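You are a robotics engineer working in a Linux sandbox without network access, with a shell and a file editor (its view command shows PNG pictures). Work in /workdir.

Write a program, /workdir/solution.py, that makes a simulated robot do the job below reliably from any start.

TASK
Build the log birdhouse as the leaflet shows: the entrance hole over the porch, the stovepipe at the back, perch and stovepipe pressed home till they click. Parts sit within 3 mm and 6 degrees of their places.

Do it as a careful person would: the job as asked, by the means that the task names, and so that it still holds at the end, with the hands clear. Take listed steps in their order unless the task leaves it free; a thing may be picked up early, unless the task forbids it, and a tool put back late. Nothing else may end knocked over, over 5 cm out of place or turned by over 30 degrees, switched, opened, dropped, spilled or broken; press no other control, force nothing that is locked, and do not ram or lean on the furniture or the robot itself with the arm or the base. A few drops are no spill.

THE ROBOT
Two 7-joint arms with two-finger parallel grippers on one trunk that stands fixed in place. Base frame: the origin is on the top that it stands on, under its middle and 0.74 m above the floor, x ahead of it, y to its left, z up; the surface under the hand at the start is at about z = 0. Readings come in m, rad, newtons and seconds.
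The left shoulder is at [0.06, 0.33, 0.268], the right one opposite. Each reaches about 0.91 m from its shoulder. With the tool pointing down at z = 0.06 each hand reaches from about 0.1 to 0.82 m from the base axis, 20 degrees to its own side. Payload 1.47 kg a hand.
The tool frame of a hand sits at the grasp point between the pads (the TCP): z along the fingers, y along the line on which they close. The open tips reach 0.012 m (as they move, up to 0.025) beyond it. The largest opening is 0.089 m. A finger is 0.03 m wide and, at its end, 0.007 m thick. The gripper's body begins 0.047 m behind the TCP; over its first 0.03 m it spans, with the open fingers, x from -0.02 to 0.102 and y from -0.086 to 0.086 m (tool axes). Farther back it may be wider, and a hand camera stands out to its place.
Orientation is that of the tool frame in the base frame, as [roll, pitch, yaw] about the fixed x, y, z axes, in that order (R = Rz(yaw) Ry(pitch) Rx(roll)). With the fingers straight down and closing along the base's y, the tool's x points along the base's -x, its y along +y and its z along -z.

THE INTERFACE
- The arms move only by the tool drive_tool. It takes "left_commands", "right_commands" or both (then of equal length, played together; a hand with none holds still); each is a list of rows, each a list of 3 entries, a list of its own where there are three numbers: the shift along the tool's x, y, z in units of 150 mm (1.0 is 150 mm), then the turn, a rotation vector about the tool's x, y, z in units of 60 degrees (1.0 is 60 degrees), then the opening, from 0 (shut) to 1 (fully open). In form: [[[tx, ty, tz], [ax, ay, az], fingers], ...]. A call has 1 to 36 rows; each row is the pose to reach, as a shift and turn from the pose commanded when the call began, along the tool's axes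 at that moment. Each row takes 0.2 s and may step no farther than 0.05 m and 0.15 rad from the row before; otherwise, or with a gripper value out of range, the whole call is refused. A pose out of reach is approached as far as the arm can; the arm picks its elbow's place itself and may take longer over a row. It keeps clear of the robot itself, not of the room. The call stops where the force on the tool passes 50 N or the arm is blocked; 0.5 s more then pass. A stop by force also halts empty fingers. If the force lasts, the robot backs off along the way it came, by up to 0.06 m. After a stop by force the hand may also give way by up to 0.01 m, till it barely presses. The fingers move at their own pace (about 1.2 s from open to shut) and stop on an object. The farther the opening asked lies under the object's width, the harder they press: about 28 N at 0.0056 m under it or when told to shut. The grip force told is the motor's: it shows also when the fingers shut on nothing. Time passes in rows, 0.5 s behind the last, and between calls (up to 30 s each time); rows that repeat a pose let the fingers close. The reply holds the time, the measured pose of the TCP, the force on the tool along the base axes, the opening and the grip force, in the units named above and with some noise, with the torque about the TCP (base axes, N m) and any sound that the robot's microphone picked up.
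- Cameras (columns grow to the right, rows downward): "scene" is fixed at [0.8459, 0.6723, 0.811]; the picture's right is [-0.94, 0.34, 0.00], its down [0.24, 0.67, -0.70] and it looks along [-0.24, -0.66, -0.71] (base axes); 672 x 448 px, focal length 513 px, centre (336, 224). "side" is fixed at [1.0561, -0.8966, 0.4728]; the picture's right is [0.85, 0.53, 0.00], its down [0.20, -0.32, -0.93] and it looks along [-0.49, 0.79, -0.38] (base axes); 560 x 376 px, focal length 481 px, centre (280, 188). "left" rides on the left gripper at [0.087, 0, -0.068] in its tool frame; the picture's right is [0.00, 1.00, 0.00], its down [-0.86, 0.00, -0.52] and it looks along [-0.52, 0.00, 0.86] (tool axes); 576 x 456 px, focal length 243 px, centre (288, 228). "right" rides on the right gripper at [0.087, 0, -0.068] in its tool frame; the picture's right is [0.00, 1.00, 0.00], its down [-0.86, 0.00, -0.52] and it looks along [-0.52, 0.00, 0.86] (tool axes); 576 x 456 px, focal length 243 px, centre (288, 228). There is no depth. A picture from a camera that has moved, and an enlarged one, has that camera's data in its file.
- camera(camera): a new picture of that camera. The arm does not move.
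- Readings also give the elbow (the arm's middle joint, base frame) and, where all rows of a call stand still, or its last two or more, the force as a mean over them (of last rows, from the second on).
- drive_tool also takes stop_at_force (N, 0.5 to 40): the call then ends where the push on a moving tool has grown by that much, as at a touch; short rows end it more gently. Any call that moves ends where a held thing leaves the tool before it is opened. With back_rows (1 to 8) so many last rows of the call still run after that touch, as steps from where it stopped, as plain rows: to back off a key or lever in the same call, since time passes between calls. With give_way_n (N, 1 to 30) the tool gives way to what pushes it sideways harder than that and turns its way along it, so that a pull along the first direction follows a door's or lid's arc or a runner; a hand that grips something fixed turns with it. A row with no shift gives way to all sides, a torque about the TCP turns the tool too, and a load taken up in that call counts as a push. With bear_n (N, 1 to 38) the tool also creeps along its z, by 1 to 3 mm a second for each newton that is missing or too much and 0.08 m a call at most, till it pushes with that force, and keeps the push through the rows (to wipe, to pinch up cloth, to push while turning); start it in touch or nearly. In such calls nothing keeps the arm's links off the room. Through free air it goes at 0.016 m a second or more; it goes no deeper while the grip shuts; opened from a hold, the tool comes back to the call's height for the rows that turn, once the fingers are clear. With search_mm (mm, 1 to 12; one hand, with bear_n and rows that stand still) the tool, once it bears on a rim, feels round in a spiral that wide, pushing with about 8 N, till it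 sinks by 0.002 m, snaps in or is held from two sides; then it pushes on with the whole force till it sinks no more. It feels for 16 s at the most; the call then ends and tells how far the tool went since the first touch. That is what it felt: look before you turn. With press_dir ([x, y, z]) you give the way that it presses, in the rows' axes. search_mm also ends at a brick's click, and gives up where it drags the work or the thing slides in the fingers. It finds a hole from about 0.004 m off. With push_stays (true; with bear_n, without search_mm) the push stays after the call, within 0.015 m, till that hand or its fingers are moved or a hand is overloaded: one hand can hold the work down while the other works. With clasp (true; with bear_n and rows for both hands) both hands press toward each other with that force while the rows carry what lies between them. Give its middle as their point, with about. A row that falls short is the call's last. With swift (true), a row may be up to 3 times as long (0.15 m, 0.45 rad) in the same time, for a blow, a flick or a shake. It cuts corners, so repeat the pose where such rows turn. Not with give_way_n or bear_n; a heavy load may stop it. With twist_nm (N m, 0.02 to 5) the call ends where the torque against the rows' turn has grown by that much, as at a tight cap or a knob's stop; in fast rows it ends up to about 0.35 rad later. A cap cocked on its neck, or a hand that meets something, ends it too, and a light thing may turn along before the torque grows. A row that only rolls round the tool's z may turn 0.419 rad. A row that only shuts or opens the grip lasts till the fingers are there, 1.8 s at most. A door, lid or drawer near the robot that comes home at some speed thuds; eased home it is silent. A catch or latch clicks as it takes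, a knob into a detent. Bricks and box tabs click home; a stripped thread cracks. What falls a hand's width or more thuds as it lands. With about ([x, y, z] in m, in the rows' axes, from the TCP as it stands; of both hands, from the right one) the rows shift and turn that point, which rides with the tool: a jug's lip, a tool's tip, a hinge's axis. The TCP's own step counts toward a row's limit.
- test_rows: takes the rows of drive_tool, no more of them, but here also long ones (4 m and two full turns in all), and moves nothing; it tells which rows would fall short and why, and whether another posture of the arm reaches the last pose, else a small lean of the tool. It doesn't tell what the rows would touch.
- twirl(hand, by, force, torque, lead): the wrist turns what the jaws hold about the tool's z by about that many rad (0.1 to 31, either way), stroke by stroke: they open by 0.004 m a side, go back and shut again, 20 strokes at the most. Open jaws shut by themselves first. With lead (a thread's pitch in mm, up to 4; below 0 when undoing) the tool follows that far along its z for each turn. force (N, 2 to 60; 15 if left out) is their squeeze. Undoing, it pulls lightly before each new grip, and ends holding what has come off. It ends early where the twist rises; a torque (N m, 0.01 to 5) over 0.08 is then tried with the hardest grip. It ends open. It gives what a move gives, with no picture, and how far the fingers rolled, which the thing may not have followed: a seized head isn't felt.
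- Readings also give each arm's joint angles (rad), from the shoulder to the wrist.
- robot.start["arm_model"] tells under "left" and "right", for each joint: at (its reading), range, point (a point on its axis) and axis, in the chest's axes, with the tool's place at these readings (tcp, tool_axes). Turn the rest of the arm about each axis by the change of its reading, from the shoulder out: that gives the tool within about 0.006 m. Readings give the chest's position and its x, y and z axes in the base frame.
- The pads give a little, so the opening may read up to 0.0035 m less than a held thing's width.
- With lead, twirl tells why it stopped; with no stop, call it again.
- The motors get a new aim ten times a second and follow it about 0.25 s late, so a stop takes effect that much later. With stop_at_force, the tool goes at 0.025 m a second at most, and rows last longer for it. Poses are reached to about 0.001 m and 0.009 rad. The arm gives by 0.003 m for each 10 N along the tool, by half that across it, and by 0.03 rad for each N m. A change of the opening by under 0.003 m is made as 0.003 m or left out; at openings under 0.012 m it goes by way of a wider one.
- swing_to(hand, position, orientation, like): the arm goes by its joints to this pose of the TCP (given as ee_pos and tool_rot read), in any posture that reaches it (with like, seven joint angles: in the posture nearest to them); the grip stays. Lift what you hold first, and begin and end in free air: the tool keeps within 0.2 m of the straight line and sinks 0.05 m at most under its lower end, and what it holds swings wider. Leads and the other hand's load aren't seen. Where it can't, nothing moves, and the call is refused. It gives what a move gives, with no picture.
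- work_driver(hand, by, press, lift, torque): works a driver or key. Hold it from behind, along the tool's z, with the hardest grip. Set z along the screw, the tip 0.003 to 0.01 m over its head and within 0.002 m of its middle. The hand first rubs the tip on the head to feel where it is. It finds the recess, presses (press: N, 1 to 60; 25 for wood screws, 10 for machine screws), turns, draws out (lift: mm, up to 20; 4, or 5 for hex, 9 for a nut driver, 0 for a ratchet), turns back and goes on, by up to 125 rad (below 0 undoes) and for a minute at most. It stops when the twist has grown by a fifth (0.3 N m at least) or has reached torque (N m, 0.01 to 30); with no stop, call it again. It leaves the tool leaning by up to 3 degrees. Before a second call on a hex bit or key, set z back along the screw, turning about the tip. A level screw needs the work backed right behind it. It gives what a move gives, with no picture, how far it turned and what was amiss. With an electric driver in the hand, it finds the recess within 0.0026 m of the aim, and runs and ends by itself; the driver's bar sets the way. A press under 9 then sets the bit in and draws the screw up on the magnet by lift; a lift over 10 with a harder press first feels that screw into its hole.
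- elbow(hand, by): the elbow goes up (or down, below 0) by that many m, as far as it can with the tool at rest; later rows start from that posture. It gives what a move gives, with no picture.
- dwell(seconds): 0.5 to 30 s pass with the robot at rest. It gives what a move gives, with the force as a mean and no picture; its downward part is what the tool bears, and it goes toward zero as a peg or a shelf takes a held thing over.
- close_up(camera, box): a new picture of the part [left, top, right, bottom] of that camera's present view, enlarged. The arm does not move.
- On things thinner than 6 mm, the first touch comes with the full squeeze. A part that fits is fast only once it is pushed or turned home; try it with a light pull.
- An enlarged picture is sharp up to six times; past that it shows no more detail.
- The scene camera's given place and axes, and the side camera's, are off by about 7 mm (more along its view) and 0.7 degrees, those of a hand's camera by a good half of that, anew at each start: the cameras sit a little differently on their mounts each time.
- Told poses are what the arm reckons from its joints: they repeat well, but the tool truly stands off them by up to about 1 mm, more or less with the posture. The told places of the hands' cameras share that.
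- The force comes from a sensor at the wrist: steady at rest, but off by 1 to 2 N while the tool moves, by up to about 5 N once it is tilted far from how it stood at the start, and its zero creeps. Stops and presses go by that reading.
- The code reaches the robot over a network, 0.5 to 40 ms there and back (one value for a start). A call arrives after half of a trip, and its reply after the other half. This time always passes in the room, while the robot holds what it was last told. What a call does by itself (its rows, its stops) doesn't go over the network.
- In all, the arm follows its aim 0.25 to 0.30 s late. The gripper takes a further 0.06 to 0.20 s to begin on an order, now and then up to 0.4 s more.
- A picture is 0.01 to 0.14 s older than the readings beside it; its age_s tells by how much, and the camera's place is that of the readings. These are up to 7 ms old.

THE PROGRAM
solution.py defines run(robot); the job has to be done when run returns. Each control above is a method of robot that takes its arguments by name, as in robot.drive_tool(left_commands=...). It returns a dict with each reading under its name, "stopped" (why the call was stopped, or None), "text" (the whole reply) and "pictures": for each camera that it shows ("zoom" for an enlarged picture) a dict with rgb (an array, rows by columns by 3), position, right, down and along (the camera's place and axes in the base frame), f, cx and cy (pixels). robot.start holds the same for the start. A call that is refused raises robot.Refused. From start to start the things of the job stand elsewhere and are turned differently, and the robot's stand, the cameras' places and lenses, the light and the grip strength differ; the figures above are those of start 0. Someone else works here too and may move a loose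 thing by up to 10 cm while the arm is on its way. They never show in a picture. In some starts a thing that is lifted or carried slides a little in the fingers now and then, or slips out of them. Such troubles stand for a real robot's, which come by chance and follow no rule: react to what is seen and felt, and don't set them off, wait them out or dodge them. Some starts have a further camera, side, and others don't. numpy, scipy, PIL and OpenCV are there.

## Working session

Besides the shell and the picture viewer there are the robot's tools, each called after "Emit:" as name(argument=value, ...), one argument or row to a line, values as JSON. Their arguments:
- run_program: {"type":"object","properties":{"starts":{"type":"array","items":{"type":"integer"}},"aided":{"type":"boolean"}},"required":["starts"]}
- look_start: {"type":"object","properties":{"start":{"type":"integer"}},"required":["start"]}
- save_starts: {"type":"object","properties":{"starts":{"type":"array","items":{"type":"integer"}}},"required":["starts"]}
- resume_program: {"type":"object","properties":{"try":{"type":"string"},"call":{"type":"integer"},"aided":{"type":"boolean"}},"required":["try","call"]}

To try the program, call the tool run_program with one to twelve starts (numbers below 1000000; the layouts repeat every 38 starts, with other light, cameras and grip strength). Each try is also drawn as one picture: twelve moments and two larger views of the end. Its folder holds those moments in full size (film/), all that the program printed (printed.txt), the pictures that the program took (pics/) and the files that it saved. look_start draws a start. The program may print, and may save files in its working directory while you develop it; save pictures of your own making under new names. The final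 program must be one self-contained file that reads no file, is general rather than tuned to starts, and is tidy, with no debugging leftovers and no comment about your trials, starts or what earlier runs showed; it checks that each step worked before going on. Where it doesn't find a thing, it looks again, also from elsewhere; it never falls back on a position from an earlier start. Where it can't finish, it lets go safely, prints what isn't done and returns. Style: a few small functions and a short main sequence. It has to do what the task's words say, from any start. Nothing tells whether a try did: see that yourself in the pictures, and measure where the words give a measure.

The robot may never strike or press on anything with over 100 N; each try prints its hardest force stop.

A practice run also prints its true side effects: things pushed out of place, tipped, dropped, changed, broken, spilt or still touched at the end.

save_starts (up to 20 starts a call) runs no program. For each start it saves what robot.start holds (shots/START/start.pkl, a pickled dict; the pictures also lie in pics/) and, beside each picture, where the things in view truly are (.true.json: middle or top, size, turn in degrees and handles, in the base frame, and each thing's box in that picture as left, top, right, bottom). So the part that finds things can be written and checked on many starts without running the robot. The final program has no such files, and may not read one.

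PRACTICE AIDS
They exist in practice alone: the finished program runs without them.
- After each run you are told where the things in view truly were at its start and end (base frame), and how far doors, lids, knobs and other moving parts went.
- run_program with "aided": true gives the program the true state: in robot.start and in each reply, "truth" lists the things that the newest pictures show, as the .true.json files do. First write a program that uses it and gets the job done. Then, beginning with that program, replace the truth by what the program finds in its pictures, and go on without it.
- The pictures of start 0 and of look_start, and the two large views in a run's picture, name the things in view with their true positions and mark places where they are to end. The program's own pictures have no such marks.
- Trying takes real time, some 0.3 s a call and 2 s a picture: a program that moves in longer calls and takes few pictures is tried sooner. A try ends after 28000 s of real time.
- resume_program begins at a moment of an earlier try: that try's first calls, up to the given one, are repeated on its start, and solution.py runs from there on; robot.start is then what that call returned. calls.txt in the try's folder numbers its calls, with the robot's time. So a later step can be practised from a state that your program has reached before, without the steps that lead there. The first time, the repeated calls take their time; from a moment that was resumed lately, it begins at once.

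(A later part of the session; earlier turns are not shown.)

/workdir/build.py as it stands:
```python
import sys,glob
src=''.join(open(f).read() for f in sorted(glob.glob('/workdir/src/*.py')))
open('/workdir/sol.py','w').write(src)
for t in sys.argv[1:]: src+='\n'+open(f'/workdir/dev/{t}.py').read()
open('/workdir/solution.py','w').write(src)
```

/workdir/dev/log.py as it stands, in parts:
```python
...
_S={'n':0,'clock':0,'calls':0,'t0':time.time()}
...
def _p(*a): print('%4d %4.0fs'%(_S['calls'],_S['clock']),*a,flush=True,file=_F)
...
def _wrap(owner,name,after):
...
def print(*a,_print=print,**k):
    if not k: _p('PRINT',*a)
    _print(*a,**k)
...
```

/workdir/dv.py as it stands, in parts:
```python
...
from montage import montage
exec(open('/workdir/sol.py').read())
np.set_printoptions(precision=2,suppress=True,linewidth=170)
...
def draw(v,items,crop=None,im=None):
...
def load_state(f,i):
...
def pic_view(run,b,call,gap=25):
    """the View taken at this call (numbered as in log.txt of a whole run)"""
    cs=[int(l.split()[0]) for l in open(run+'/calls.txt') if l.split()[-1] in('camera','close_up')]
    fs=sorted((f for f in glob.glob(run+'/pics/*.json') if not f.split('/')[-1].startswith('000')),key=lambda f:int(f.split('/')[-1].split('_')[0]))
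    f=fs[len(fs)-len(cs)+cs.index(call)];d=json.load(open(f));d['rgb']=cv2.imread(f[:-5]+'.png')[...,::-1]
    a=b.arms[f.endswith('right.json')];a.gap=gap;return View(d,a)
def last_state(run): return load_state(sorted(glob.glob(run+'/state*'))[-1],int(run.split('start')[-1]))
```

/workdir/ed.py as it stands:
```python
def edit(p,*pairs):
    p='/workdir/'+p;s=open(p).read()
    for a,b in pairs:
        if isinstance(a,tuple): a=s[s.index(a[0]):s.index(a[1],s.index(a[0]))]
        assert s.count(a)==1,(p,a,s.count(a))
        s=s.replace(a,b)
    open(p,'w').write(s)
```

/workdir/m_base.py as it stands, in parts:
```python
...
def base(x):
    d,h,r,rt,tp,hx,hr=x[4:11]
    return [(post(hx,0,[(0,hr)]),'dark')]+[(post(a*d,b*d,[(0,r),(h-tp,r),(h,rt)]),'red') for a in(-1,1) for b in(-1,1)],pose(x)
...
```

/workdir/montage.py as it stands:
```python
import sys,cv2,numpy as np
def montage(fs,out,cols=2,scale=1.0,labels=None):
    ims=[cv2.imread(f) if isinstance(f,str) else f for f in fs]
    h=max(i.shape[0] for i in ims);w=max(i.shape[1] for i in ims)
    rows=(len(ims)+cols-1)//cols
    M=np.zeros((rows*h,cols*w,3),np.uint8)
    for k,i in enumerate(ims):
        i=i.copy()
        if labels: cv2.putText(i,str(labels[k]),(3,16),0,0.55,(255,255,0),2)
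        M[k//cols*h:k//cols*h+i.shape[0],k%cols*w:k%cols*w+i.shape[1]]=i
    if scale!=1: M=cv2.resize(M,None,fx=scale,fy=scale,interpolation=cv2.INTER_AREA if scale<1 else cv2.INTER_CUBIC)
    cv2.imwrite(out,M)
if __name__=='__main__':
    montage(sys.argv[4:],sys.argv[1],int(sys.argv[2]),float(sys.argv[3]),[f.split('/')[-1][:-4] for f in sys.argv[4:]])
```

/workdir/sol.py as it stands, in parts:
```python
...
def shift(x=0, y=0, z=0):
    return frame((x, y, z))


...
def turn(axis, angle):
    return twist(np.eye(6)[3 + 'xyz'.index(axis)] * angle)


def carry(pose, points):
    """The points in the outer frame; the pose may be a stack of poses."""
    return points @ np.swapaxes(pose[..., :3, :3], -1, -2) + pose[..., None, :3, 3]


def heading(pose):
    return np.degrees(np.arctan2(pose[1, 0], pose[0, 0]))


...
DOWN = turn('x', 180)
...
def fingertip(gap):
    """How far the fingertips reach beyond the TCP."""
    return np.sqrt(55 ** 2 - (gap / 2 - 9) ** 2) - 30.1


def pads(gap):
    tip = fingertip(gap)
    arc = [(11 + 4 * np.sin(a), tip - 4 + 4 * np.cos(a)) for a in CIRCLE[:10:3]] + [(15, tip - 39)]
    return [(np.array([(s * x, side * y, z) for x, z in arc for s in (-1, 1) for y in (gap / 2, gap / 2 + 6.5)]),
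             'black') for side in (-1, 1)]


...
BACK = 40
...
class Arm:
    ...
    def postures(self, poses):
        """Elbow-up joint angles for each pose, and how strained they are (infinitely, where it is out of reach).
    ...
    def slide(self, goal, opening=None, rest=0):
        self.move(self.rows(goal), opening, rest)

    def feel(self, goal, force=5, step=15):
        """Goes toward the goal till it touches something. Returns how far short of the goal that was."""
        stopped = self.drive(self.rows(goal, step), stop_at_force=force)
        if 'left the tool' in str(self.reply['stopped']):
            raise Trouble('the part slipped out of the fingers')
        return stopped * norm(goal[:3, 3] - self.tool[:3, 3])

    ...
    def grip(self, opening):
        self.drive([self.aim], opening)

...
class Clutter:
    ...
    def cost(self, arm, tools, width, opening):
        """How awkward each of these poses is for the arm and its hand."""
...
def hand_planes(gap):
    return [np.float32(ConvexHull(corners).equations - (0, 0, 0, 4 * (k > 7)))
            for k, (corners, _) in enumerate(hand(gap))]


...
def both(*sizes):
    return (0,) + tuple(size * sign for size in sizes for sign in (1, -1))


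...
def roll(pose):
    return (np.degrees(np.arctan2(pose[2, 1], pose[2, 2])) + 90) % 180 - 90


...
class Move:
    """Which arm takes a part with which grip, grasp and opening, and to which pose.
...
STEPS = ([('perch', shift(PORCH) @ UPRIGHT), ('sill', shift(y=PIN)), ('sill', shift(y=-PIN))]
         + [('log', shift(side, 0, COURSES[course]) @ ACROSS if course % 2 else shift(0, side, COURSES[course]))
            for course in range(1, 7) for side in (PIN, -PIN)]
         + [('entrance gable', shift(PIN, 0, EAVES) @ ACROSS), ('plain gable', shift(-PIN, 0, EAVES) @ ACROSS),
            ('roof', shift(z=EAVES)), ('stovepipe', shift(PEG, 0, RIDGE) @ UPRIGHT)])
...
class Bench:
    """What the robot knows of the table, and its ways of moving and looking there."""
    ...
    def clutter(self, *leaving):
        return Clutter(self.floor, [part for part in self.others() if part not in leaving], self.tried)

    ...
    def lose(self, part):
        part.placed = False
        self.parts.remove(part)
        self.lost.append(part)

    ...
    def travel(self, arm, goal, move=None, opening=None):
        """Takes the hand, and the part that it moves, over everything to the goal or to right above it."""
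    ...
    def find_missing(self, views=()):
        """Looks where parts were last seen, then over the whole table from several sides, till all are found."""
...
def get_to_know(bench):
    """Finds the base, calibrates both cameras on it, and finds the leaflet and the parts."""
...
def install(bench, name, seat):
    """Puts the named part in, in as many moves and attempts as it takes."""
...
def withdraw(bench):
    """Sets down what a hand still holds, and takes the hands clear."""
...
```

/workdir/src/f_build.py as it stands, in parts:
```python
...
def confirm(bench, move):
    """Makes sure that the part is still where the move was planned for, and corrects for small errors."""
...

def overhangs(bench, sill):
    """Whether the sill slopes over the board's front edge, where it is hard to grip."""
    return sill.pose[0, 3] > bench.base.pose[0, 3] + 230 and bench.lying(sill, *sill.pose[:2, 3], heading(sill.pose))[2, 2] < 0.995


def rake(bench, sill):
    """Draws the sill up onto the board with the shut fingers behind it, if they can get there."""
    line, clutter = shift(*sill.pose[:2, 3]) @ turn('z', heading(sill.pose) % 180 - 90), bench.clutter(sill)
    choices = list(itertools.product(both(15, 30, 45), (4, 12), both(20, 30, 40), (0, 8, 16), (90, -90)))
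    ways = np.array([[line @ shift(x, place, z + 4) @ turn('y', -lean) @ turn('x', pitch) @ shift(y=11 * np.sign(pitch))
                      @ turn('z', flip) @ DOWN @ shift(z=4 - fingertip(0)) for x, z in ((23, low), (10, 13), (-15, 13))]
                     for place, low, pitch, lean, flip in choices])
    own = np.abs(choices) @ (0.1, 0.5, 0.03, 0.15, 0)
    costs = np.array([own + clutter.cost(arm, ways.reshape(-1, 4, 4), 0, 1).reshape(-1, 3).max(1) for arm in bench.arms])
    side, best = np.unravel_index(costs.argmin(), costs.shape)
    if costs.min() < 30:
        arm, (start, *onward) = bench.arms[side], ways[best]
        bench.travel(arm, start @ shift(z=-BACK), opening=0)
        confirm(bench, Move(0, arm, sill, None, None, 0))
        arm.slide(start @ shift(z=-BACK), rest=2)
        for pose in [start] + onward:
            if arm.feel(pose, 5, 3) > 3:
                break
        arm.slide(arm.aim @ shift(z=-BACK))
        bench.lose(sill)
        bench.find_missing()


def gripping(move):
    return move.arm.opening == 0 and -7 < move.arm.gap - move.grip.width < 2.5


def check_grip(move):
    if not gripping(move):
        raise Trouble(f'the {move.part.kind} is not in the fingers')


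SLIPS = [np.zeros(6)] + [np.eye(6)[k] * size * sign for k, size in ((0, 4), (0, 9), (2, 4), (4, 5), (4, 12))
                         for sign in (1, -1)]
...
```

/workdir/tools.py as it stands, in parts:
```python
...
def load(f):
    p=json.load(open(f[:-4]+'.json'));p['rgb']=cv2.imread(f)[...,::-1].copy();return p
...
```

```bash
cd /workdir; cat > /tmp/e.py <<'E'
import sys;sys.path.insert(0,'/workdir')
from ed import edit
edit('src/f_build.py',
(('def overhangs(','def gripping(move):'),'''def overhangs(bench, sill):
    """Whether the sill slopes over the board's front edge, where it is hard to grip."""
    lying = bench.lying(sill, *sill.pose[:2, 3], heading(sill.pose))
    return lying[0, 3] > bench.base.pose[0, 3] + 230 and lying[2, 2] < 0.995


def rakings(sill):
    """Ways to draw the sill back with the edge of the shut fingers: costs, and three poses each that rise with it."""
    line, tips = shift(*sill.pose[:2, 3]) @ turn('z', heading(sill.pose) % 180 - 90), pads(0)[0][0]
    tips, costs, ways = tips[tips[:, 2] > fingertip(0) - 5], [], []
    for place, low, pitch, lean, flip in itertools.product(both(20, 40), (3, 12), both(20, 35), (0, 10, 20), (0, 180)):
        tool = turn('y', -lean) @ turn('x', pitch) @ turn('z', flip) @ DOWN
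        corners = carry(tool, np.r_[tips, tips * (1, -1, 1)])
        tool = shift(-corners[:, 0].min(), place - corners[:, 1].mean(), -corners[:, 2].min()) @ tool
        costs.append(abs(place) / 10 + low / 2 + abs(pitch) / 30 + lean / 7)
        ways.append([line @ shift(x, 0, z) @ tool for x, z in ((17, low), (4, 12), (-18, 12))])
    return np.array(costs), np.array(ways)


def rake(bench, sill):
    """Draws the sill up onto the board, if the fingers can get behind it, and finds it there."""
    (own, ways), clutter = rakings(sill), bench.clutter(sill)
    costs = np.array([own + clutter.cost(arm, ways.reshape(-1, 4, 4), 0, 1).reshape(-1, 3).max(1) for arm in bench.arms])
    side, best = np.unravel_index(costs.argmin(), costs.shape)
    if costs.min() < 30:
        arm, above = bench.arms[side], ways[best, 0] @ shift(z=-BACK)
        bench.travel(arm, above, opening=0)
        arm.slide(above, rest=2)
        confirm(bench, Move(0, arm, sill, None, None, 0))
        for pose in ways[best]:
            if arm.feel(pose, 5, 3) > 3:
                break
        arm.slide(arm.aim @ shift(z=-BACK))
        bench.lose(sill)
        bench.find_missing()


'''))
E
python3 /tmp/e.py; python3 build.py; cat > t_h.py <<'E'
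from dv import *
for i in (0,4,9):
    b=load_state(f"v/state{i}.pkl",i)
    sill=max((p for p in b.parts if p.kind=='sill'),key=lambda p:abs(roll(p.pose)));bench=b
    print(i,overhangs(b,sill),sill.pose[:3,3]);t=time.time()
    choices=list(itertools.product(both(20, 40), (3, 12), both(20, 35), (0, 10, 20), (0, 180)))
    own,ways=rakings(sill);clutter=b.clutter(sill);full=b.clutter()
    for arm in b.arms:
        c=own + clutter.cost(arm, ways.reshape(-1, 4, 4), 0, 1).reshape(-1, 3).max(1)
        for k in np.argsort(c)[:3]:
            if np.isfinite(c[k]): print('  ',arm.name,choices[k],'%.1f'%c[k],arm.postures(ways[k])[0][0],ways[k,0,:3,3],full.cost(arm,ways[k,:1],0,1))
    print(time.time()-t)
E
python3 t_h.py; grep -n "STEP" runs/038_start0/log.txt runs/038_start9/log.txt | head -8; sed -n 118,128p runs/038_start0/calls.txt | cut -c1-100; grep -A12 "STEP sill" runs/038_start0/log.txt | cut -c1-150 | head -14
```

```text
0 True [712.21   0.92   6.53]
   left (40, 3, -20, 20, 0) 13.2 [ 0.52  0.89 -0.16  1.48  0.69  0.37 -0.07] [730.96  51.6   30.39] [4.81]
   left (40, 12, -20, 20, 0) 15.9 [ 0.52  0.87 -0.16  1.48  0.67  0.38 -0.06] [730.96  51.6   39.39] [2.36]
   left (40, 3, -35, 20, 0) 16.0 [ 0.53  0.91 -0.26  1.46  1.36  0.56 -0.68] [731.6   56.94  29.13] [7.12]
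   right (0, 3, 20, 10, 0) 5.2 [ 0.45  1.13 -0.15  0.96  0.57  0.87 -0.09] [741.86  -2.84  29.46] [2.22]
   right (0, 3, 0, 20, 0) 5.4 [ 0.48  1.03 -0.    1.15 -0.2   0.64  0.49] [736.2    4.17  29.64] [3.67]
   right (0, 3, 0, 20, 180) 5.7 [ 0.48  1.03 -0.    1.15 -0.2   0.64 -2.66] [736.2    4.17  29.64] [3.98]
1.3151023387908936
4 True [705.7  -14.78   9.04]
   left (0, 3, -20, 0, 0) 3.4 [ 0.47  1.07 -0.13  1.07  0.49  0.8   0.52] [731.99   5.03  27.92] [1.83]
   left (0, 3, -35, 0, 0) 3.5 [ 0.5   0.99 -0.2   1.29  1.05  0.65  0.04] [729.91   9.81  26.52] [1.42]
   left (0, 3, -20, 0, 180) 3.7 [ 0.47  1.07 -0.13  1.07  0.49  0.8  -2.62] [731.99   5.03  27.92] [2.11]
   right (0, 12, 0, 20, 0) 33.0 [ 0.48  0.95 -0.04  1.28  0.03  0.56  0.04] [727.9   -5.14  38.64] [24.69]
   right (-20, 12, 0, 20, 0) 35.1 [ 0.48  0.95 -0.07  1.28  0.09  0.56 -0.03] [735.86 -23.49  38.64] [24.88]
   right (20, 12, 0, 20, 0) 35.4 [ 0.49  0.96 -0.01  1.27 -0.03  0.56  0.1 ] [719.94  13.2   38.64] [25.11]
0.6407017707824707
9 True [714.5   53.74   6.69]
   left (0, 3, 0, 20, 0) 8.9 [ 0.47  0.94 -0.09  1.33  0.    0.53  0.19] [738.05  48.17  29.64] [5.16]
   left (20, 3, 0, 20, 0) 9.2 [ 0.46  0.93 -0.12  1.35  0.07  0.51  0.12] [742.66  67.63  29.64] [3.45]
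   left (40, 3, 0, 20, 0) 10.5 [ 0.46  0.93 -0.15  1.37  0.13  0.51  0.05] [747.26  87.1   29.64] [2.7]
   right (0, 3, 35, 0, 0) 4.2 [ 0.47  1.16 -0.17  0.96  0.91  0.83  0.09] [742.67  33.8   26.52] [2.1]
   right (0, 3, 20, 10, 0) 4.8 [ 0.5   1.12 -0.05  1.    0.32  0.68  0.47] [740.82  39.6   29.46] [1.82]
   right (0, 3, 20, 10, 180) 5.1 [ 0.5   1.12 -0.05  1.    0.32  0.68 -2.68] [740.82  39.6   29.46] [2.12]
0.6580631732940674
runs/038_start0/log.txt:2:  67   92s STEP perch
runs/038_start0/log.txt:20:  99  172s STEP sill
runs/038_start0/log.txt:36: 123  206s STEP sill
runs/038_start9/log.txt:2:  67   91s STEP perch
runs/038_start9/log.txt:19: 101  171s STEP sill
runs/038_start9/log.txt:35: 129  215s STEP sill
runs/038_start9/log.txt:63: 182  295s STEP log
runs/038_start9/log.txt:79: 210  337s STEP log
118 201.6 s drive_tool
119 204.4 s drive_tool
120 205.3 s drive_tool
121 206.5 s drive_tool
122 206.5 s camera
123 215.0 s drive_tool
124 216.6 s swing_to
125 218.2 s swing_to
126 219.2 s drive_tool
127 219.2 s camera
128 220.7 s drive_tool
  99  172s STEP sill
  99  172s FETCH sill right w22 cost 4.5 at [632.4 -50.5   9. ] to [464.4  -2.7  20. ] tilt 0/0 G [-20.    0.   25.6] open 32 real 409
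 102  177s  refine sill True sup 0.80 [ 0.1 -1.5 -0.  -0.  -0.   0.2] z 9.0 roll -0
 104  179s  refine sill True sup 0.80 [-0.   0.5 -0.  -0.  -0.   0.1] z 8.9 roll -0
 105  181s  feel (6,) short 0.0 [ 0.2 -0.6 -0.3] F [ 0.2  0.2 -0.1]
 106  183s  feel (4, 1) short 2.3 [ 0.6 -0.2  2.2] F [0.1 0.  0.7]
 109  186s  inhand None gap 22.0 sup 0.89 slip [ 0.   0.  -1.3 -0.3 -0.  -0. ] vs goal [169.3 -47.4   0.   -0.1  -0.4  90.1]
 109  186s  fetched None gap 22.0 q3 -0.02
 113  192s   bed [ 0.2 -0. ] 106 0.97
 113  192s  inhand None gap 22.0 sup 0.78 slip [ 0.   0.1 -0.  -0.3 -0.   0. ] vs goal [ 0.3  0.1 91.8 -0.2  0.1  0.2]
 115  194s   bed [-0.  -0.1] 110 0.97
 115  194s  inhand None gap 22.0 sup 0.76 slip [ 0.   0.  -0.  -0.2 -0.  -0. ] vs goal [-0.2 -0.2 87.3 -0.3  0.  -0.4]
 118  198s  feel (3.5, 1.5) short 0.0 [-0.2 -0.   0.4] F [ 0.4  0.2 -0.1]
--
```

```bash
cd /workdir; cat > dev/x9.py <<'E'
def _short(robot):
    b=Bench(robot);_S['views']=[];get_to_know(b)
    for step in STEPS[1:3]: install(b,*step)
    withdraw(b)
_run=_short
E
cat >> dev/log.py <<'E'
def _rk(pre,r,b,s):
    _p('RAKE' if pre is None else ' raked',s.pose[:3,3],'head %.0f roll %.0f'%(heading(s.pose),roll(s.pose)))
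_wrap(_G,'rake',_rk)
E
python3 build.py log x9
```

```text
(no output)
```

Emit:
run_program(
  starts=[0,4,9,1],
  aided=false,
)

```text
start 0: the program ran to its end; ended at 344 s after 198 calls; force stops 0; side effects: none; picture: runs/040_start0/film.png
truly, at the start (base frame, m): split sill log middle [0.715, 0.001, 0.011], turned -82.0 degrees; split sill log middle [0.634, -0.05, 0.014], turned 90.0 degrees; notched log middle [0.701, -0.251, 0.02], turned 99.0 degrees; notched log middle [0.67, -0.42, 0.02], turned 90.0 degrees; notched log middle [0.616, -0.25, 0.02], turned 90.0 degrees; notched log middle [0.616, -0.42, 0.02], turned 90.0 degrees; notched log middle [0.562, -0.25, 0.02], turned 90.0 degrees; notched log middle [0.562, -0.42, 0.02], turned 90.0 degrees; notched log middle [0.508, -0.25, 0.02], turned 90.0 degrees; notched log middle [0.508, -0.42, 0.02], turned 90.0 degrees; notched log middle [0.454, -0.25, 0.02], turned 90.0 degrees; notched log middle [0.454, -0.42, 0.02], turned 90.0 degrees; notched log middle [0.368, -0.246, 0.02], turned 72.0 degrees; notched log middle [0.404, -0.446, 0.02], turned -97.0 degrees; entrance gable middle [0.409, 0.078, 0.049], turned -159.0 degrees; plain gable middle [0.566, 0.088, 0.049], turned 173.0 degrees
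truly, at the end (base frame, m): split sill log middle [0.465, -0.098, 0.026], turned 180.0 degrees; split sill log middle [0.464, -0.002, 0.026], turned -1.0 degrees; notched log middle [0.701, -0.251, 0.02], turned 99.0 degrees; notched log middle [0.67, -0.42, 0.02], turned 90.0 degrees; notched log middle [0.616, -0.25, 0.02], turned 90.0 degrees; notched log middle [0.616, -0.42, 0.02], turned 90.0 degrees; notched log middle [0.562, -0.25, 0.02], turned 90.0 degrees; notched log middle [0.562, -0.42, 0.02], turned 90.0 degrees; notched log middle [0.508, -0.25, 0.02], turned 90.0 degrees; notched log middle [0.508, -0.42, 0.02], turned 90.0 degrees; notched log middle [0.454, -0.25, 0.02], turned 90.0 degrees; notched log middle [0.454, -0.42, 0.02], turned 90.0 degrees; notched log middle [0.368, -0.246, 0.02], turned 72.0 degrees; notched log middle [0.404, -0.446, 0.02], turned -97.0 degrees; entrance gable middle [0.409, 0.078, 0.049], turned -159.0 degrees; plain gable middle [0.566, 0.088, 0.049], turned 173.0 degrees
sill: the sill did not go all the way down
END real 488 leant 0

start 4: the program ran to its end; ended at 232 s after 136 calls; force stops 0; side effects: none; picture: runs/040_start4/film.png
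truly, at the start (base frame, m): split sill log middle [0.708, -0.012, 0.014], turned -67.0 degrees; split sill log middle [0.634, -0.05, 0.014], turned 90.0 degrees; notched log middle [0.67, -0.25, 0.02], turned 90.0 degrees; notched log middle [0.743, -0.491, 0.011], turned -92.0 degrees; notched log middle [0.616, -0.25, 0.02], turned 90.0 degrees; notched log middle [0.616, -0.42, 0.02], turned 90.0 degrees; notched log middle [0.562, -0.25, 0.02], turned 90.0 degrees; notched log middle [0.562, -0.42, 0.02], turned 90.0 degrees; notched log middle [0.508, -0.25, 0.02], turned 90.0 degrees; notched log middle [0.508, -0.42, 0.02], turned 90.0 degrees; notched log middle [0.45, -0.228, 0.02], turned -100.0 degrees; notched log middle [0.454, -0.42, 0.02], turned 90.0 degrees; notched log middle [0.4, -0.25, 0.02], turned 90.0 degrees; notched log middle [0.4, -0.42, 0.02], turned 90.0 degrees; entrance gable middle [0.637, 0.303, 0.049], turned 89.0 degrees; plain gable middle [0.417, 0.169, 0.049], turned 140.0 degrees
truly, at the end (base frame, m): split sill log middle [0.465, -0.098, 0.026], turned 0.0 degrees; split sill log middle [0.465, -0.003, 0.026], turned -180.0 degrees; notched log middle [0.67, -0.25, 0.02], turned 90.0 degrees; notched log middle [0.743, -0.491, 0.011], turned -92.0 degrees; notched log middle [0.616, -0.25, 0.02], turned 90.0 degrees; notched log middle [0.616, -0.42, 0.02], turned 90.0 degrees; notched log middle [0.562, -0.25, 0.02], turned 90.0 degrees; notched log middle [0.562, -0.42, 0.02], turned 90.0 degrees; notched log middle [0.508, -0.25, 0.02], turned 90.0 degrees; notched log middle [0.508, -0.42, 0.02], turned 90.0 degrees; notched log middle [0.45, -0.228, 0.02], turned -100.0 degrees; notched log middle [0.454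, -0.42, 0.02], turned 90.0 degrees; notched log middle [0.4, -0.25, 0.02], turned 90.0 degrees; notched log middle [0.4, -0.42, 0.02], turned 90.0 degrees; entrance gable middle [0.637, 0.303, 0.049], turned 89.0 degrees; plain gable middle [0.417, 0.169, 0.049], turned 140.0 degrees
sill: the sill is not where it was
END real 325 leant 0

start 9: the program ran to its end; ended at 231 s after 141 calls; force stops 0; side effects: none; picture: runs/040_start9/film.png
truly, at the start (base frame, m): split sill log middle [0.716, 0.053, 0.012], turned 77.0 degrees; split sill log middle [0.634, -0.05, 0.014], turned 90.0 degrees; notched log middle [0.67, -0.25, 0.02], turned 90.0 degrees; notched log middle [0.67, -0.42, 0.02], turned 90.0 degrees; notched log middle [0.616, -0.25, 0.02], turned 90.0 degrees; notched log middle [0.616, -0.42, 0.02], turned 90.0 degrees; notched log middle [0.562, -0.25, 0.02], turned 90.0 degrees; notched log middle [0.562, -0.42, 0.02], turned 90.0 degrees; notched log middle [0.508, -0.25, 0.02], turned 90.0 degrees; notched log middle [0.508, -0.42, 0.02], turned 90.0 degrees; notched log middle [0.454, -0.25, 0.02], turned 90.0 degrees; notched log middle [0.454, -0.42, 0.02], turned 90.0 degrees; notched log middle [0.4, -0.25, 0.02], turned 90.0 degrees; notched log middle [0.4, -0.42, 0.02], turned 90.0 degrees; entrance gable middle [0.594, 0.113, 0.049], turned 95.0 degrees; plain gable middle [0.418, 0.176, 0.049], turned -178.0 degrees
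truly, at the end (base frame, m): split sill log middle [0.466, -0.098, 0.026], turned 180.0 degrees; split sill log middle [0.465, -0.002, 0.026], turned 0.0 degrees; notched log middle [0.67, -0.25, 0.02], turned 90.0 degrees; notched log middle [0.67, -0.42, 0.02], turned 90.0 degrees; notched log middle [0.616, -0.25, 0.02], turned 90.0 degrees; notched log middle [0.616, -0.42, 0.02], turned 90.0 degrees; notched log middle [0.562, -0.25, 0.02], turned 90.0 degrees; notched log middle [0.562, -0.42, 0.02], turned 90.0 degrees; notched log middle [0.508, -0.25, 0.02], turned 90.0 degrees; notched log middle [0.508, -0.42, 0.02], turned 90.0 degrees; notched log middle [0.454, -0.25, 0.02], turned 90.0 degrees; notched log middle [0.454, -0.42, 0.02], turned 90.0 degrees; notched log middle [0.4, -0.25, 0.02], turned 90.0 degrees; notched log middle [0.4, -0.42, 0.02], turned 90.0 degrees; entrance gable middle [0.594, 0.113, 0.049], turned 95.0 degrees; plain gable middle [0.418, 0.176, 0.049], turned -178.0 degrees
END real 315 leant 0

start 1: the program ran to its end; ended at 195 s after 124 calls; force stops 0; side effects: none; picture: runs/040_start1/film.png
truly, at the start (base frame, m): split sill log middle [0.704, 0.03, 0.014], turned 118.0 degrees; split sill log middle [0.634, -0.05, 0.014], turned 90.0 degrees; notched log middle [0.691, -0.232, 0.02], turned 73.0 degrees; notched log middle [0.7, -0.417, 0.02], turned -82.0 degrees; notched log middle [0.616, -0.25, 0.02], turned 90.0 degrees; notched log middle [0.616, -0.42, 0.02], turned 90.0 degrees; notched log middle [0.562, -0.25, 0.02], turned 90.0 degrees; notched log middle [0.562, -0.42, 0.02], turned 90.0 degrees; notched log middle [0.508, -0.25, 0.02], turned 90.0 degrees;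 notched log middle [0.508, -0.42, 0.02], turned 90.0 degrees; notched log middle [0.454, -0.25, 0.02], turned 90.0 degrees; notched log middle [0.454, -0.42, 0.02], turned 90.0 degrees; notched log middle [0.4, -0.25, 0.02], turned 90.0 degrees; notched log middle [0.366, -0.434, 0.02], turned -42.0 degrees; entrance gable middle [0.406, 0.117, 0.049], turned -22.0 degrees; plain gable middle [0.599, 0.331, 0.049], turned -125.0 degrees
truly, at the end (base frame, m): split sill log middle [0.465, -0.098, 0.026], turned -180.0 degrees; split sill log middle [0.466, -0.002, 0.026], turned 180.0 degrees; notched log middle [0.691, -0.232, 0.02], turned 73.0 degrees; notched log middle [0.7, -0.417, 0.02], turned -82.0 degrees; notched log middle [0.616, -0.25, 0.02], turned 90.0 degrees; notched log middle [0.616, -0.42, 0.02], turned 90.0 degrees; notched log middle [0.562, -0.25, 0.02], turned 90.0 degrees; notched log middle [0.562, -0.42, 0.02], turned 90.0 degrees; notched log middle [0.508, -0.25, 0.02], turned 90.0 degrees; notched log middle [0.508, -0.42, 0.02], turned 90.0 degrees; notched log middle [0.454, -0.25, 0.02], turned 90.0 degrees; notched log middle [0.454, -0.42, 0.02], turned 90.0 degrees; notched log middle [0.4, -0.25, 0.02], turned 90.0 degrees; notched log middle [0.366, -0.434, 0.02], turned -42.0 degrees; entrance gable middle [0.406, 0.117, 0.049], turned -22.0 degrees; plain gable middle [0.599, 0.331, 0.049], turned -125.0 degrees
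END real 297 leant 0
```

```bash
cd /workdir; cut -c1-175 runs/040_start0/log.txt | grep -v "bed " | tail -n +2 | head -100
```

```text
  67   91s STEP sill
  67   91s RAKE [711.9   1.1   6.6] head 98 roll 18
  72  128s  refine sill True sup 0.64 [-0.4 -2.   0.2 -1.3  0.3 -0.2] z 6.1 roll 17
  73  132s  feel (5, 3) short 0.0 [0.5 0.5 0.3] F [0.6 0.2 0.2]
  74  134s  feel (5, 3) short 0.0 [0.4 0.3 0.3] F [ 0.6  0.4 -0.1]
  75  135s  feel (5, 3) short 17.5 [16.9  2.   4.3] F [ 0.4  0.3 -0.1]
  76  137s LOSE sill [713.9   1.    6.1]
  84  149s FOUND; missing [] [('si', 706, 0, 7, 33)]
  84  149s  raked [713.9   1.    6.1] head 98 roll 17
  84  149s FETCH sill right w22 cost 1.6 at [632.7 -50.3   8.9] to [464.6  -2.8  20. ] tilt 0/0 G [ 0.   0.  26.9] open 32 real 230
  91  166s  refine sill True sup 0.82 [ 0.1 -1.5 -0.  -0.  -0.   0.4] z 8.9 roll -0
  92  168s  feel (6,) short 0.0 [-0.   0.  -0.3] F [ 0.5 -0.1 -0.4]
  93  171s  feel (4, 1) short 1.7 [0.3 0.2 1.7] F [-0.1  0.4  0.4]
  96  174s  inhand None gap 22.0 sup 0.76 slip [-0.5 -0.1  0.1 -0.7  0.1  0.1] vs goal [169.3 -48.1   0.6  -0.6  -0.7  90.6]
  96  174s  fetched None gap 22.0 q3 -0.02
 100  179s  inhand None gap 22.0 sup 0.78 slip [-0.1  0.1 -0.1 -0.1  0.   0. ] vs goal [ 0.1  0.2 91.4  0.  -0.   0.1]
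 102  181s  inhand None gap 22.0 sup 0.81 slip [-0.   0.  -0.   0.3  0.  -0. ] vs goal [-0.2  0.2 87.7  0.4  0.   0.1]
 105  186s  feel (3.5, 1.5) short 0.0 [-0.3 -0.6 -0.7] F [ 0.4  0.4 -0.2]
 106  189s  feel (8,) short 0.0 [-0.9 -0.6  0.1] F [ 0.3  0.1 -0.4]
 107  191s  feel (4, 1) short 2.2 [-0.5 -0.4  2.1] F [ 0.5  0.1 -0.3]
 110  193s  seat [-0.4 -0.8  0.9  0.  -0.1 -0.2] sup 0.89
 110  193s STEP sill
 110  193s RAKE [706.3  -0.5   6.8] head 90 roll 33
 115  200s  refine sill True sup 0.63 [-0.5 -0.1  0.3  0.   0.1  0.4] z 7.0 roll 33
 116  203s  feel (5, 3) short 0.0 [0.1 0.  0.2] F [ 0.1  0.3 -0.3]
 117  205s  feel (5, 3) short 0.0 [ 2.3 -0.4  2. ] F [ 3.7 -0.1  1.9]
 118  206s  feel (5, 3) short 19.6 [18.5 -0.7  6.3] F [ 0.2  0.5 -0.1]
 119  207s LOSE sill [706.5  -1.    7. ]
 127  218s FOUND; missing [] [('si', 700, -1, 9, 0)]
 127  218s  raked [706.5  -1.    7. ] head 90 roll 33
 127  218s FETCH sill right w22 cost 6.2 at [699.6  -0.6   9. ] to [464.6 -98.8  20. ] tilt 12/12 G [-28.6  -0.   27.4] open 32 real 297
 134  236s  refine sill True sup 0.61 [-1.1  0.2  0.   0.  -0.   0.2] z 9.0 roll 0
 136  237s  refine sill True sup 0.63 [-0.1 -0.3 -0.   0.   0.  -0.2] z 9.0 roll 0
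 137  239s  feel (6,) short 0.0 [-0.3  0.4 -0.2] F [ 0.3  0.3 -0.1]
 138  242s  feel (4, 1) short 3.7 [ 0.3 -0.2  3.6] F [-0.2  0.3  0.7]
 141  244s  inhand None gap 22.0 sup 0.77 slip [-2.1  0.1 -2.4  0.7  2.3 -0. ] vs goal [-234.3  -94.3   -1.8    2.4    1.4  -89.7]
 141  244s  fetched None gap 22.0 q3 -0.13
 145  250s  inhand None gap 22.0 sup 0.76 slip [ 0.3 -0.2 -0.  -0.7 -0.  -0.1] vs goal [ 0.3 -0.9 93.2 -0.9 -0.1 -0.1]
 147  251s  inhand None gap 22.0 sup 0.78 slip [ 0.1 -0.2 -0.1 -0.2 -0.1 -0. ] vs goal [-0.1  0.3 87.7  0.   0.  -0.2]
 150  256s  feel (3.5, 1.5) short 0.0 [0.2 0.7 0.1] F [ 1.   0.4 -0.4]
 151  259s  feel (8,) short 4.5 [0.1 0.4 4.5] F [0.6 0.5 0.6]
 152  262s  press (1.2,) None [493.  -98.4  60.1] [-3.3 -1.   7.7]
 153  265s  press (1.8,) None [493.6 -97.8  60.3] [-3.2 -1.3  8.9]
 154  268s  press (2.4,) None [493.7 -97.7  60.3] [-2.7 -1.3  8.6]
 155  270s  press (1.5,) None [493.4 -97.7  60.3] [-1.9 -0.3  7.4]
 156  273s  press (2.1,) None [493.6 -97.8  60.3] [-2.9 -0.9  9.2]
 157  273s  inhand None gap 22.0 sup 0.72 slip [ 0.2  0.1  0.  -0.7  0.   0. ] vs goal [-1.3 -0.8 11.4 -1.   0.7  0.3]
 158  276s  press (1.2,) None [493.8 -97.9  60.5] [-2.9 -1.4  8.8]
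 159  279s  press (1.8,) None [493.9 -98.1  60.5] [-2.8 -1.2  8.9]
 160  282s  press (2.4,) None [494.4 -98.3  60.5] [ 0.9 -0.2  5.6]
 161  284s  press (1.5,) None [493.8 -98.1  60.6] [-1.7 -0.5  7.3]
 162  287s  press (2.1,) None [494.2 -97.9  60.6] [-2.7 -1.1 10. ]
 163  287s  inhand None gap 22.0 sup 0.73 slip [ 0.1  0.   0.1  0.1 -0.2 -0. ] vs goal [-1.5 -1.  11.4 -0.9  0.6  0.3]
 163  287s PRINT sill: the sill did not go all the way down
 167  298s  feel (8,) short 0.0 [-0.6 -0.   0. ] F [ 0.1  0.6 -0.3]
 168  301s  feel (4, 1) short 2.5 [0.3 0.5 2.4] F [0.  0.5 0.6]
 170  303s FETCH sill right w22 cost 1.3 at [650.3 -69.6   8.8] to [464.6 -98.8  20. ] tilt 0/0 G [ 0.   0.  26.9] open 32 real 447
 173  309s  refine sill True sup 0.86 [ 1.7  0.7  0.1 -0.  -0.1 -0.4] z 8.9 roll 0
 175  310s  refine sill True sup 0.81 [-0.1  0.1  0.  -0.  -0.   0. ] z 8.9 roll 0
 176  313s  feel (6,) short 0.0 [ 0.3 -0.3  0.1] F [ 0.1  0.3 -0.1]
 177  315s  feel (4, 1) short 1.7 [0.6 0.4 1.5] F [ 0.  -0.1  0.4]
 180  318s  inhand None gap 22.0 sup 0.81 slip [-0.5  0.1 -0.1  0.2 -0.3 -0. ] vs goal [184.3  30.8   1.2   0.6   0.1  89.4]
 180  318s  fetched None gap 22.0 q3 -0.03
 184  323s  inhand None gap 22.0 sup 0.88 slip [-0.  -0.1  0.   0.6  0.1  0. ] vs goal [-0.5  0.  91.5  0.7  0.2 -0. ]
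 186  325s  inhand None gap 22.0 sup 0.88 slip [-0.  -0.  -0.   0.3  0.   0. ] vs goal [-0.1 -0.1 87.6  0.3 -0.1 -0. ]
 189  330s  feel (3.5, 1.5) short 0.0 [ 0.3  0.  -0.2] F [ 0.5  0.1 -0.1]
 190  333s  feel (8,) short 0.0 [ 0.   0.3 -0. ] F [ 0.5  0.1 -0.3]
 191  336s  feel (4, 1) short 2.7 [0.1 0.2 2.7] F [-0.1  0.1  0.1]
 194  338s  seat [ 0.2  0.  -0.3 -0.   0.1 -0.5] sup 0.69
 198  344s PRINT END real 488 leant 0
```

```bash
cd /workdir; for s in 4 9 1; do echo == $s; cut -c1-165 runs/040_start$s/log.txt | grep -v "bed \|inhand\|fetched None" | tail -n +2 | head -32; done
```

```text
== 4
  67   94s STEP sill
  67   94s FETCH sill left w22 cost 2.2 at [632.7 -50.8   9. ] to [465.1  -2.1  20. ] tilt 0/0 G [-0.  -0.  26.9] open 32 real 194
  73  133s  refine sill True sup 0.90 [ 0.5 -1.1 -0.  -0.   0.  -0.6] z 9.0 roll -0
  75  134s  refine sill True sup 0.91 [-0.3 -0.2 -0.1  0.   0.  -0. ] z 8.9 roll 0
  76  136s  feel (6,) short 0.0 [-0.   0.2  0.4] F [ 0.2 -0.3  0. ]
  77  139s  feel (4, 1) short 0.0 [0.1 0.3 0.6] F [-0.3  0.3  1.3]
  89  153s  feel (3.5, 1.5) short 0.0 [ 0.3 -0.3 -0.2] F [ 0.   0.  -0.3]
  90  157s  feel (8,) short 0.0 [ 0.7 -0.5  0.1] F [ 0.3 -0.4 -0.3]
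  91  159s  feel (4, 1) short 2.2 [-0.2 -0.7  2.1] F [ 0.2 -0.4 -0.1]
  94  161s  seat [ 0.3 -0.4 -0.8 -0.2  0.3 -0. ] sup 0.89
  94  161s STEP sill
  94  161s DETOUR sill left w22 cost 8.3 at [703.4 -11.6  10.9] to [530. 150.   9.] tilt 23/25 G [53.8  0.  28.3] open 32 real 253
  98  172s  refine sill True sup 0.94 [-1.3 -3.5 -1.8  2.2 -1.4  1.3] z 8.5 roll 12
  98  172s  fetched the sill is not where it was gap 31.9 q3 -0.24
  98  172s PRINT sill: the sill is not where it was
  98  172s RAKE [706.8 -11.5   8.5] head 113 roll 12
 102  178s  refine sill True sup 0.95 [-0.2 -1.  -0.  -0.5  0.1 -0.4] z 8.2 roll 12
 103  181s  feel (5, 3) short 0.0 [-0.4 -0.6 -0.1] F [ 0.3  0.  -0.5]
 104  183s  feel (5, 3) short 0.0 [-0.3 -0.6 -0.1] F [ 0.1 -0.2 -0.7]
 105  185s  feel (5, 3) short 0.0 [ 0.  -0.3  0.5] F [ 1.3 -0.1  1.8]
 106  187s LOSE sill [707.8 -11.3   8.2]
 110  192s FOUND; missing [] [('si', 678, -25, 9, 0)]
 110  192s  raked [707.8 -11.3   8.2] head 112 roll 12
 110  192s FETCH sill left w22 cost 3.5 at [678.4 -25.1   9. ] to [464.4 -98.1  20. ] tilt 0/0 G [20.  -0.  26.9] open 32 real 282
 113  198s  refine sill True sup 0.88 [ 0.6 -0.6 -0.7 -0.   0.1 -0.5] z 8.3 roll -0
 114  201s  feel (6,) short 0.0 [-0.8  0.4  0.1] F [ 0.3 -0.4 -0.1]
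 115  203s  feel (4, 1) short 0.0 [0.  0.2 1.3] F [-0.4  0.3  1.8]
 127  218s  feel (3.5, 1.5) short 0.0 [-0.4  0.1 -0.4] F [ 0.4 -0.3 -0.2]
 128  221s  feel (8,) short 0.0 [-0.2  0.2 -0.3] F [ 0.2 -0.1 -0.4]
 129  224s  feel (4, 1) short 2.0 [-0.1  0.2  2. ] F [-0.1 -0.1  0.1]
 132  226s  seat [-0.  -0.1 -0.4 -0.  -0.6  0.3] sup 0.75
 136  232s PRINT END real 325 leant 0
== 9
  67   87s STEP sill
  67   87s RAKE [714.9  53.6   6.5] head 77 roll 14
  72  124s  refine sill True sup 0.95 [-0.4 -1.7  0.1 -0.2 -0.   0.2] z 6.3 roll 13
  73  128s  feel (5, 3) short 0.0 [-0.3 -0.3  0.4] F [ 0.1  0.  -0.4]
  74  130s  feel (5, 3) short 0.0 [-0.2 -0.4  0.4] F [ 0.9 -0.3  0.6]
  75  131s  feel (5, 3) short 14.0 [12.7 -4.1  4.1] F [ 0.1  0.1 -0.5]
  76  133s LOSE sill [716.5  52.9   6.3]
  84  146s FOUND; missing [] [('si', 701, 57, 9, 0)]
  84  146s  raked [716.5  52.9   6.3] head 77 roll 13
  84  146s FETCH sill right w22 cost 1.6 at [633.9 -49.2   8.9] to [465.7  -1.3  20. ] tilt 0/0 G [ 0.   0.  26.9] open 32 real 224
  91  163s  refine sill True sup 0.94 [ 0.3 -1.  -0.  -0.  -0.  -0. ] z 8.9 roll -0
  93  164s  refine sill True sup 0.93 [-0.3  0.2 -0.   0.  -0.   0.2] z 8.9 roll 0
  94  166s  feel (6,) short 0.0 [-0.4 -0.  -0.2] F [ 0.1  0.1 -0.3]
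  95  169s  feel (4, 1) short 1.4 [0.3 0.1 1.4] F [-0.3 -0.2  0.4]
 107  184s  feel (3.5, 1.5) short 0.0 [-0.5  0.2  0.2] F [-0.1  0.1 -0.3]
 108  187s  feel (8,) short 0.0 [-0.5 -0.1  0.2] F [ 0.   0.1 -0.2]
 109  190s  feel (4, 1) short 2.5 [-0.2  0.4  2.5] F [ 0.  -0.1  0.3]
 112  192s  seat [-0.1 -0.3  0.  -0.   0.   0.3] sup 0.98
 112  192s STEP sill
 112  192s FETCH sill right w22 cost 7.0 at [700.8  56.5   9. ] to [465.8 -97.3  20. ] tilt 25/25 G [-53.8  -0.   28.3] open 32 real 272
 116  197s  refine sill True sup 0.80 [-1.1 -0.3  0.  -0.  -0.  -0. ] z 9.0 roll -0
 118  199s  refine sill True sup 0.72 [-1.   0.1 -0.   0.   0.  -0. ] z 9.0 roll -0
 119  201s  feel (6,) short 0.0 [-0.6  0.6  0.4] F [ 0.1  0.  -0.4]
 120  203s  feel (4, 1) short 3.9 [-0.8 -0.8  3.7] F [-0.1  0.3  0.4]
 132  217s  feel (3.5, 1.5) short 0.0 [ 0.3 -0.7 -0.1] F [ 0.2  0.  -0.4]
 133  220s  feel (8,) short 0.0 [ 0.  -0.6  0.2] F [ 0.3  0.1 -0.3]
 134  223s  feel (4, 1) short 1.9 [ 0.  -0.6  1.8] F [-0.1  0.   0.2]
 137  226s  seat [ 0.1 -0.6 -0.4  0.   0.2 -0.2] sup 0.84
 141  231s PRINT END real 315 leant 0
== 1
  68   88s STEP sill
  68   88s FETCH sill left w22 cost 2.2 at [634.1 -49.2   9. ] to [465.8  -2.8  20. ] tilt 0/0 G [-0.  -0.  26.9] open 32 real 204
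  74  129s  refine sill True sup 0.88 [-1.9 -0.4  0.  -0.   0.  -0.3] z 9.0 roll -0
  76  130s  refine sill True sup 0.83 [ 0.  -0.5 -0.   0.   0.  -0.2] z 9.0 roll 0
  77  132s  feel (6,) short 0.0 [-0.3  0.6 -0.2] F [-0.3 -0.1  0.7]
  78  134s  feel (4, 1) short 0.0 [-0.3 -0.6  1.1] F [-0.9 -0.7  2.2]
  90  149s  feel (3.5, 1.5) short 0.0 [-0.   0.   0.6] F [-0.2  0.   0.4]
  91  152s  feel (8,) short 0.0 [0.7 0.1 0.7] F [-0.1 -0.1  0.7]
  92  155s  feel (4, 1) short 3.1 [0.6 0.2 3.1] F [-0.5  0.3  1.4]
  95  157s  seat [-0.1 -0.2  0.7 -0.2 -0.5 -0.3] sup 0.99
  95  157s STEP sill
  95  157s FETCH sill left w22 cost 3.3 at [704.3  29.6   9. ] to [465.8 -98.8  20. ] tilt 0/0 G [20.  -0.  26.9] open 32 real 257
  99  162s  refine sill True sup 0.92 [-1.1 -0.1 -0.   0.  -0.  -0.2] z 9.0 roll -0
 101  163s  refine sill True sup 0.93 [ 0.3 -0.1 -0.   0.   0.   0.1] z 8.9 roll -0
 102  166s  feel (6,) short 0.0 [-0.1 -0.3  0.4] F [0.1 0.1 0.6]
 103  168s  feel (4, 1) short 0.0 [ 0.1 -0.6  1.2] F [-0.3  0.   1.4]
 115  182s  feel (3.5, 1.5) short 0.0 [ 0.1  0.6 -0.6] F [-0.2 -0.5  0.4]
 116  185s  feel (8,) short 0.0 [-0.5  0.5  0.2] F [ 0.1 -0.4  0.4]
 117  188s  feel (4, 1) short 3.1 [-0.4  0.4  3. ] F [-0.2  0.   1.1]
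 120  190s  seat [ 0.2  0.3  0.2  0.  -0.   0.5] sup 0.98
 124  195s PRINT END real 297 leant 0
```

```bash
cd /workdir; ls runs/040_start0/ | tr '\n' ' ' | cut -c1-900; echo; ls runs/040_start0/film; sed -n 148,153p runs/040_start0/calls.txt; python3 - <<'E'
from dv import *
b=last_state('runs/040_start0')
s=pickle.load(open('runs/040_start0/state0110.pkl','rb'))
refs=[int(l.split()[0]) for l in open('runs/040_start0/log.txt') if 'REFUSED' in l];print(refs)
v=pic_view('runs/040_start0',b,157-sum(r<157 for r in refs),22)
T=v.tool;print(T,b.base.pose[:3,3])
for x in(-48,48):
  for y in (-48,48):
    top=carry(inv(T)@b.base.pose,np.array([[x,y,81.]]));print(x,y,top,[round(float((p[:,:3]@top.T+p[:,3:]).max()),1) for p in hand_planes(22)])
im=draw(v,[(b.base.shape,b.base.pose)]);cv2.imwrite('v/b5.png',np.hstack([im,cv2.resize(cv2.imread('runs/040_start0/d0157_hand.jpg'),im.shape[1::-1])]))
E
```

```text
calls.txt d0072_refine.jpg d0076_lose.jpg d0091_refine.jpg d0096_hand.jpg d0100_hand.jpg d0102_hand.jpg d0110_seat.jpg d0115_refine.jpg d0119_lose.jpg d0134_refine.jpg d0136_refine.jpg d0141_hand.jpg d0145_hand.jpg d0147_hand.jpg d0157_hand.jpg d0163_hand.jpg d0173_refine.jpg d0175_refine.jpg d0180_hand.jpg d0184_hand.jpg d0186_hand.jpg d0194_seat.jpg film film.png log.txt pics printed.txt solution.py state0067.pkl state0110.pkl 

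00_0s.png
01_18s.png
02_46s.png
03_62s.png
04_87s.png
05_140s.png
06_156s.png
07_183s.png
08_218s.png
09_259s.png
10_308s.png
11_344s.png
148 252.8 s drive_tool
149 253.6 s drive_tool
150 256.0 s drive_tool
151 259.4 s drive_tool
152 262.1 s drive_tool
153 264.9 s drive_tool
[]
[[  0.97   0.01  -0.24 493.87]
 [  0.01  -1.     0.   -97.98]
 [ -0.24  -0.    -0.97  60.52]
 [  0.     0.     0.     1.  ]] [464.61 -50.75  19.99]
-48 -48 [[-84.59   0.08 -21.1 ]] [69.6, 69.6, 73.6, 69.6, 76.6, 73.6, 69.6, 76.6, 64.1, 124.9, 58.9, 148.5]
-48 48 [[-83.8  -95.91 -21.05]] [78.4, 106.9, 108.9, 107.9, 126.9, 72.8, 68.8, 75.8, 63.3, 124.9, 71.9, 147.9]
48 -48 [[  8.7    0.84 -43.72]] [29.6, 29.6, 12.2, 11.2, 30.2, 13.8, 12.8, 31.8, -0.7, 102.3, 36.3, 61.4]
48 48 [[  9.49 -95.16 -43.67]] [77.7, 106.2, 108.2, 107.2, 126.2, 44.6, 67.8, 33.0, 41.1, 102.3, 71.2, 88.5]
```

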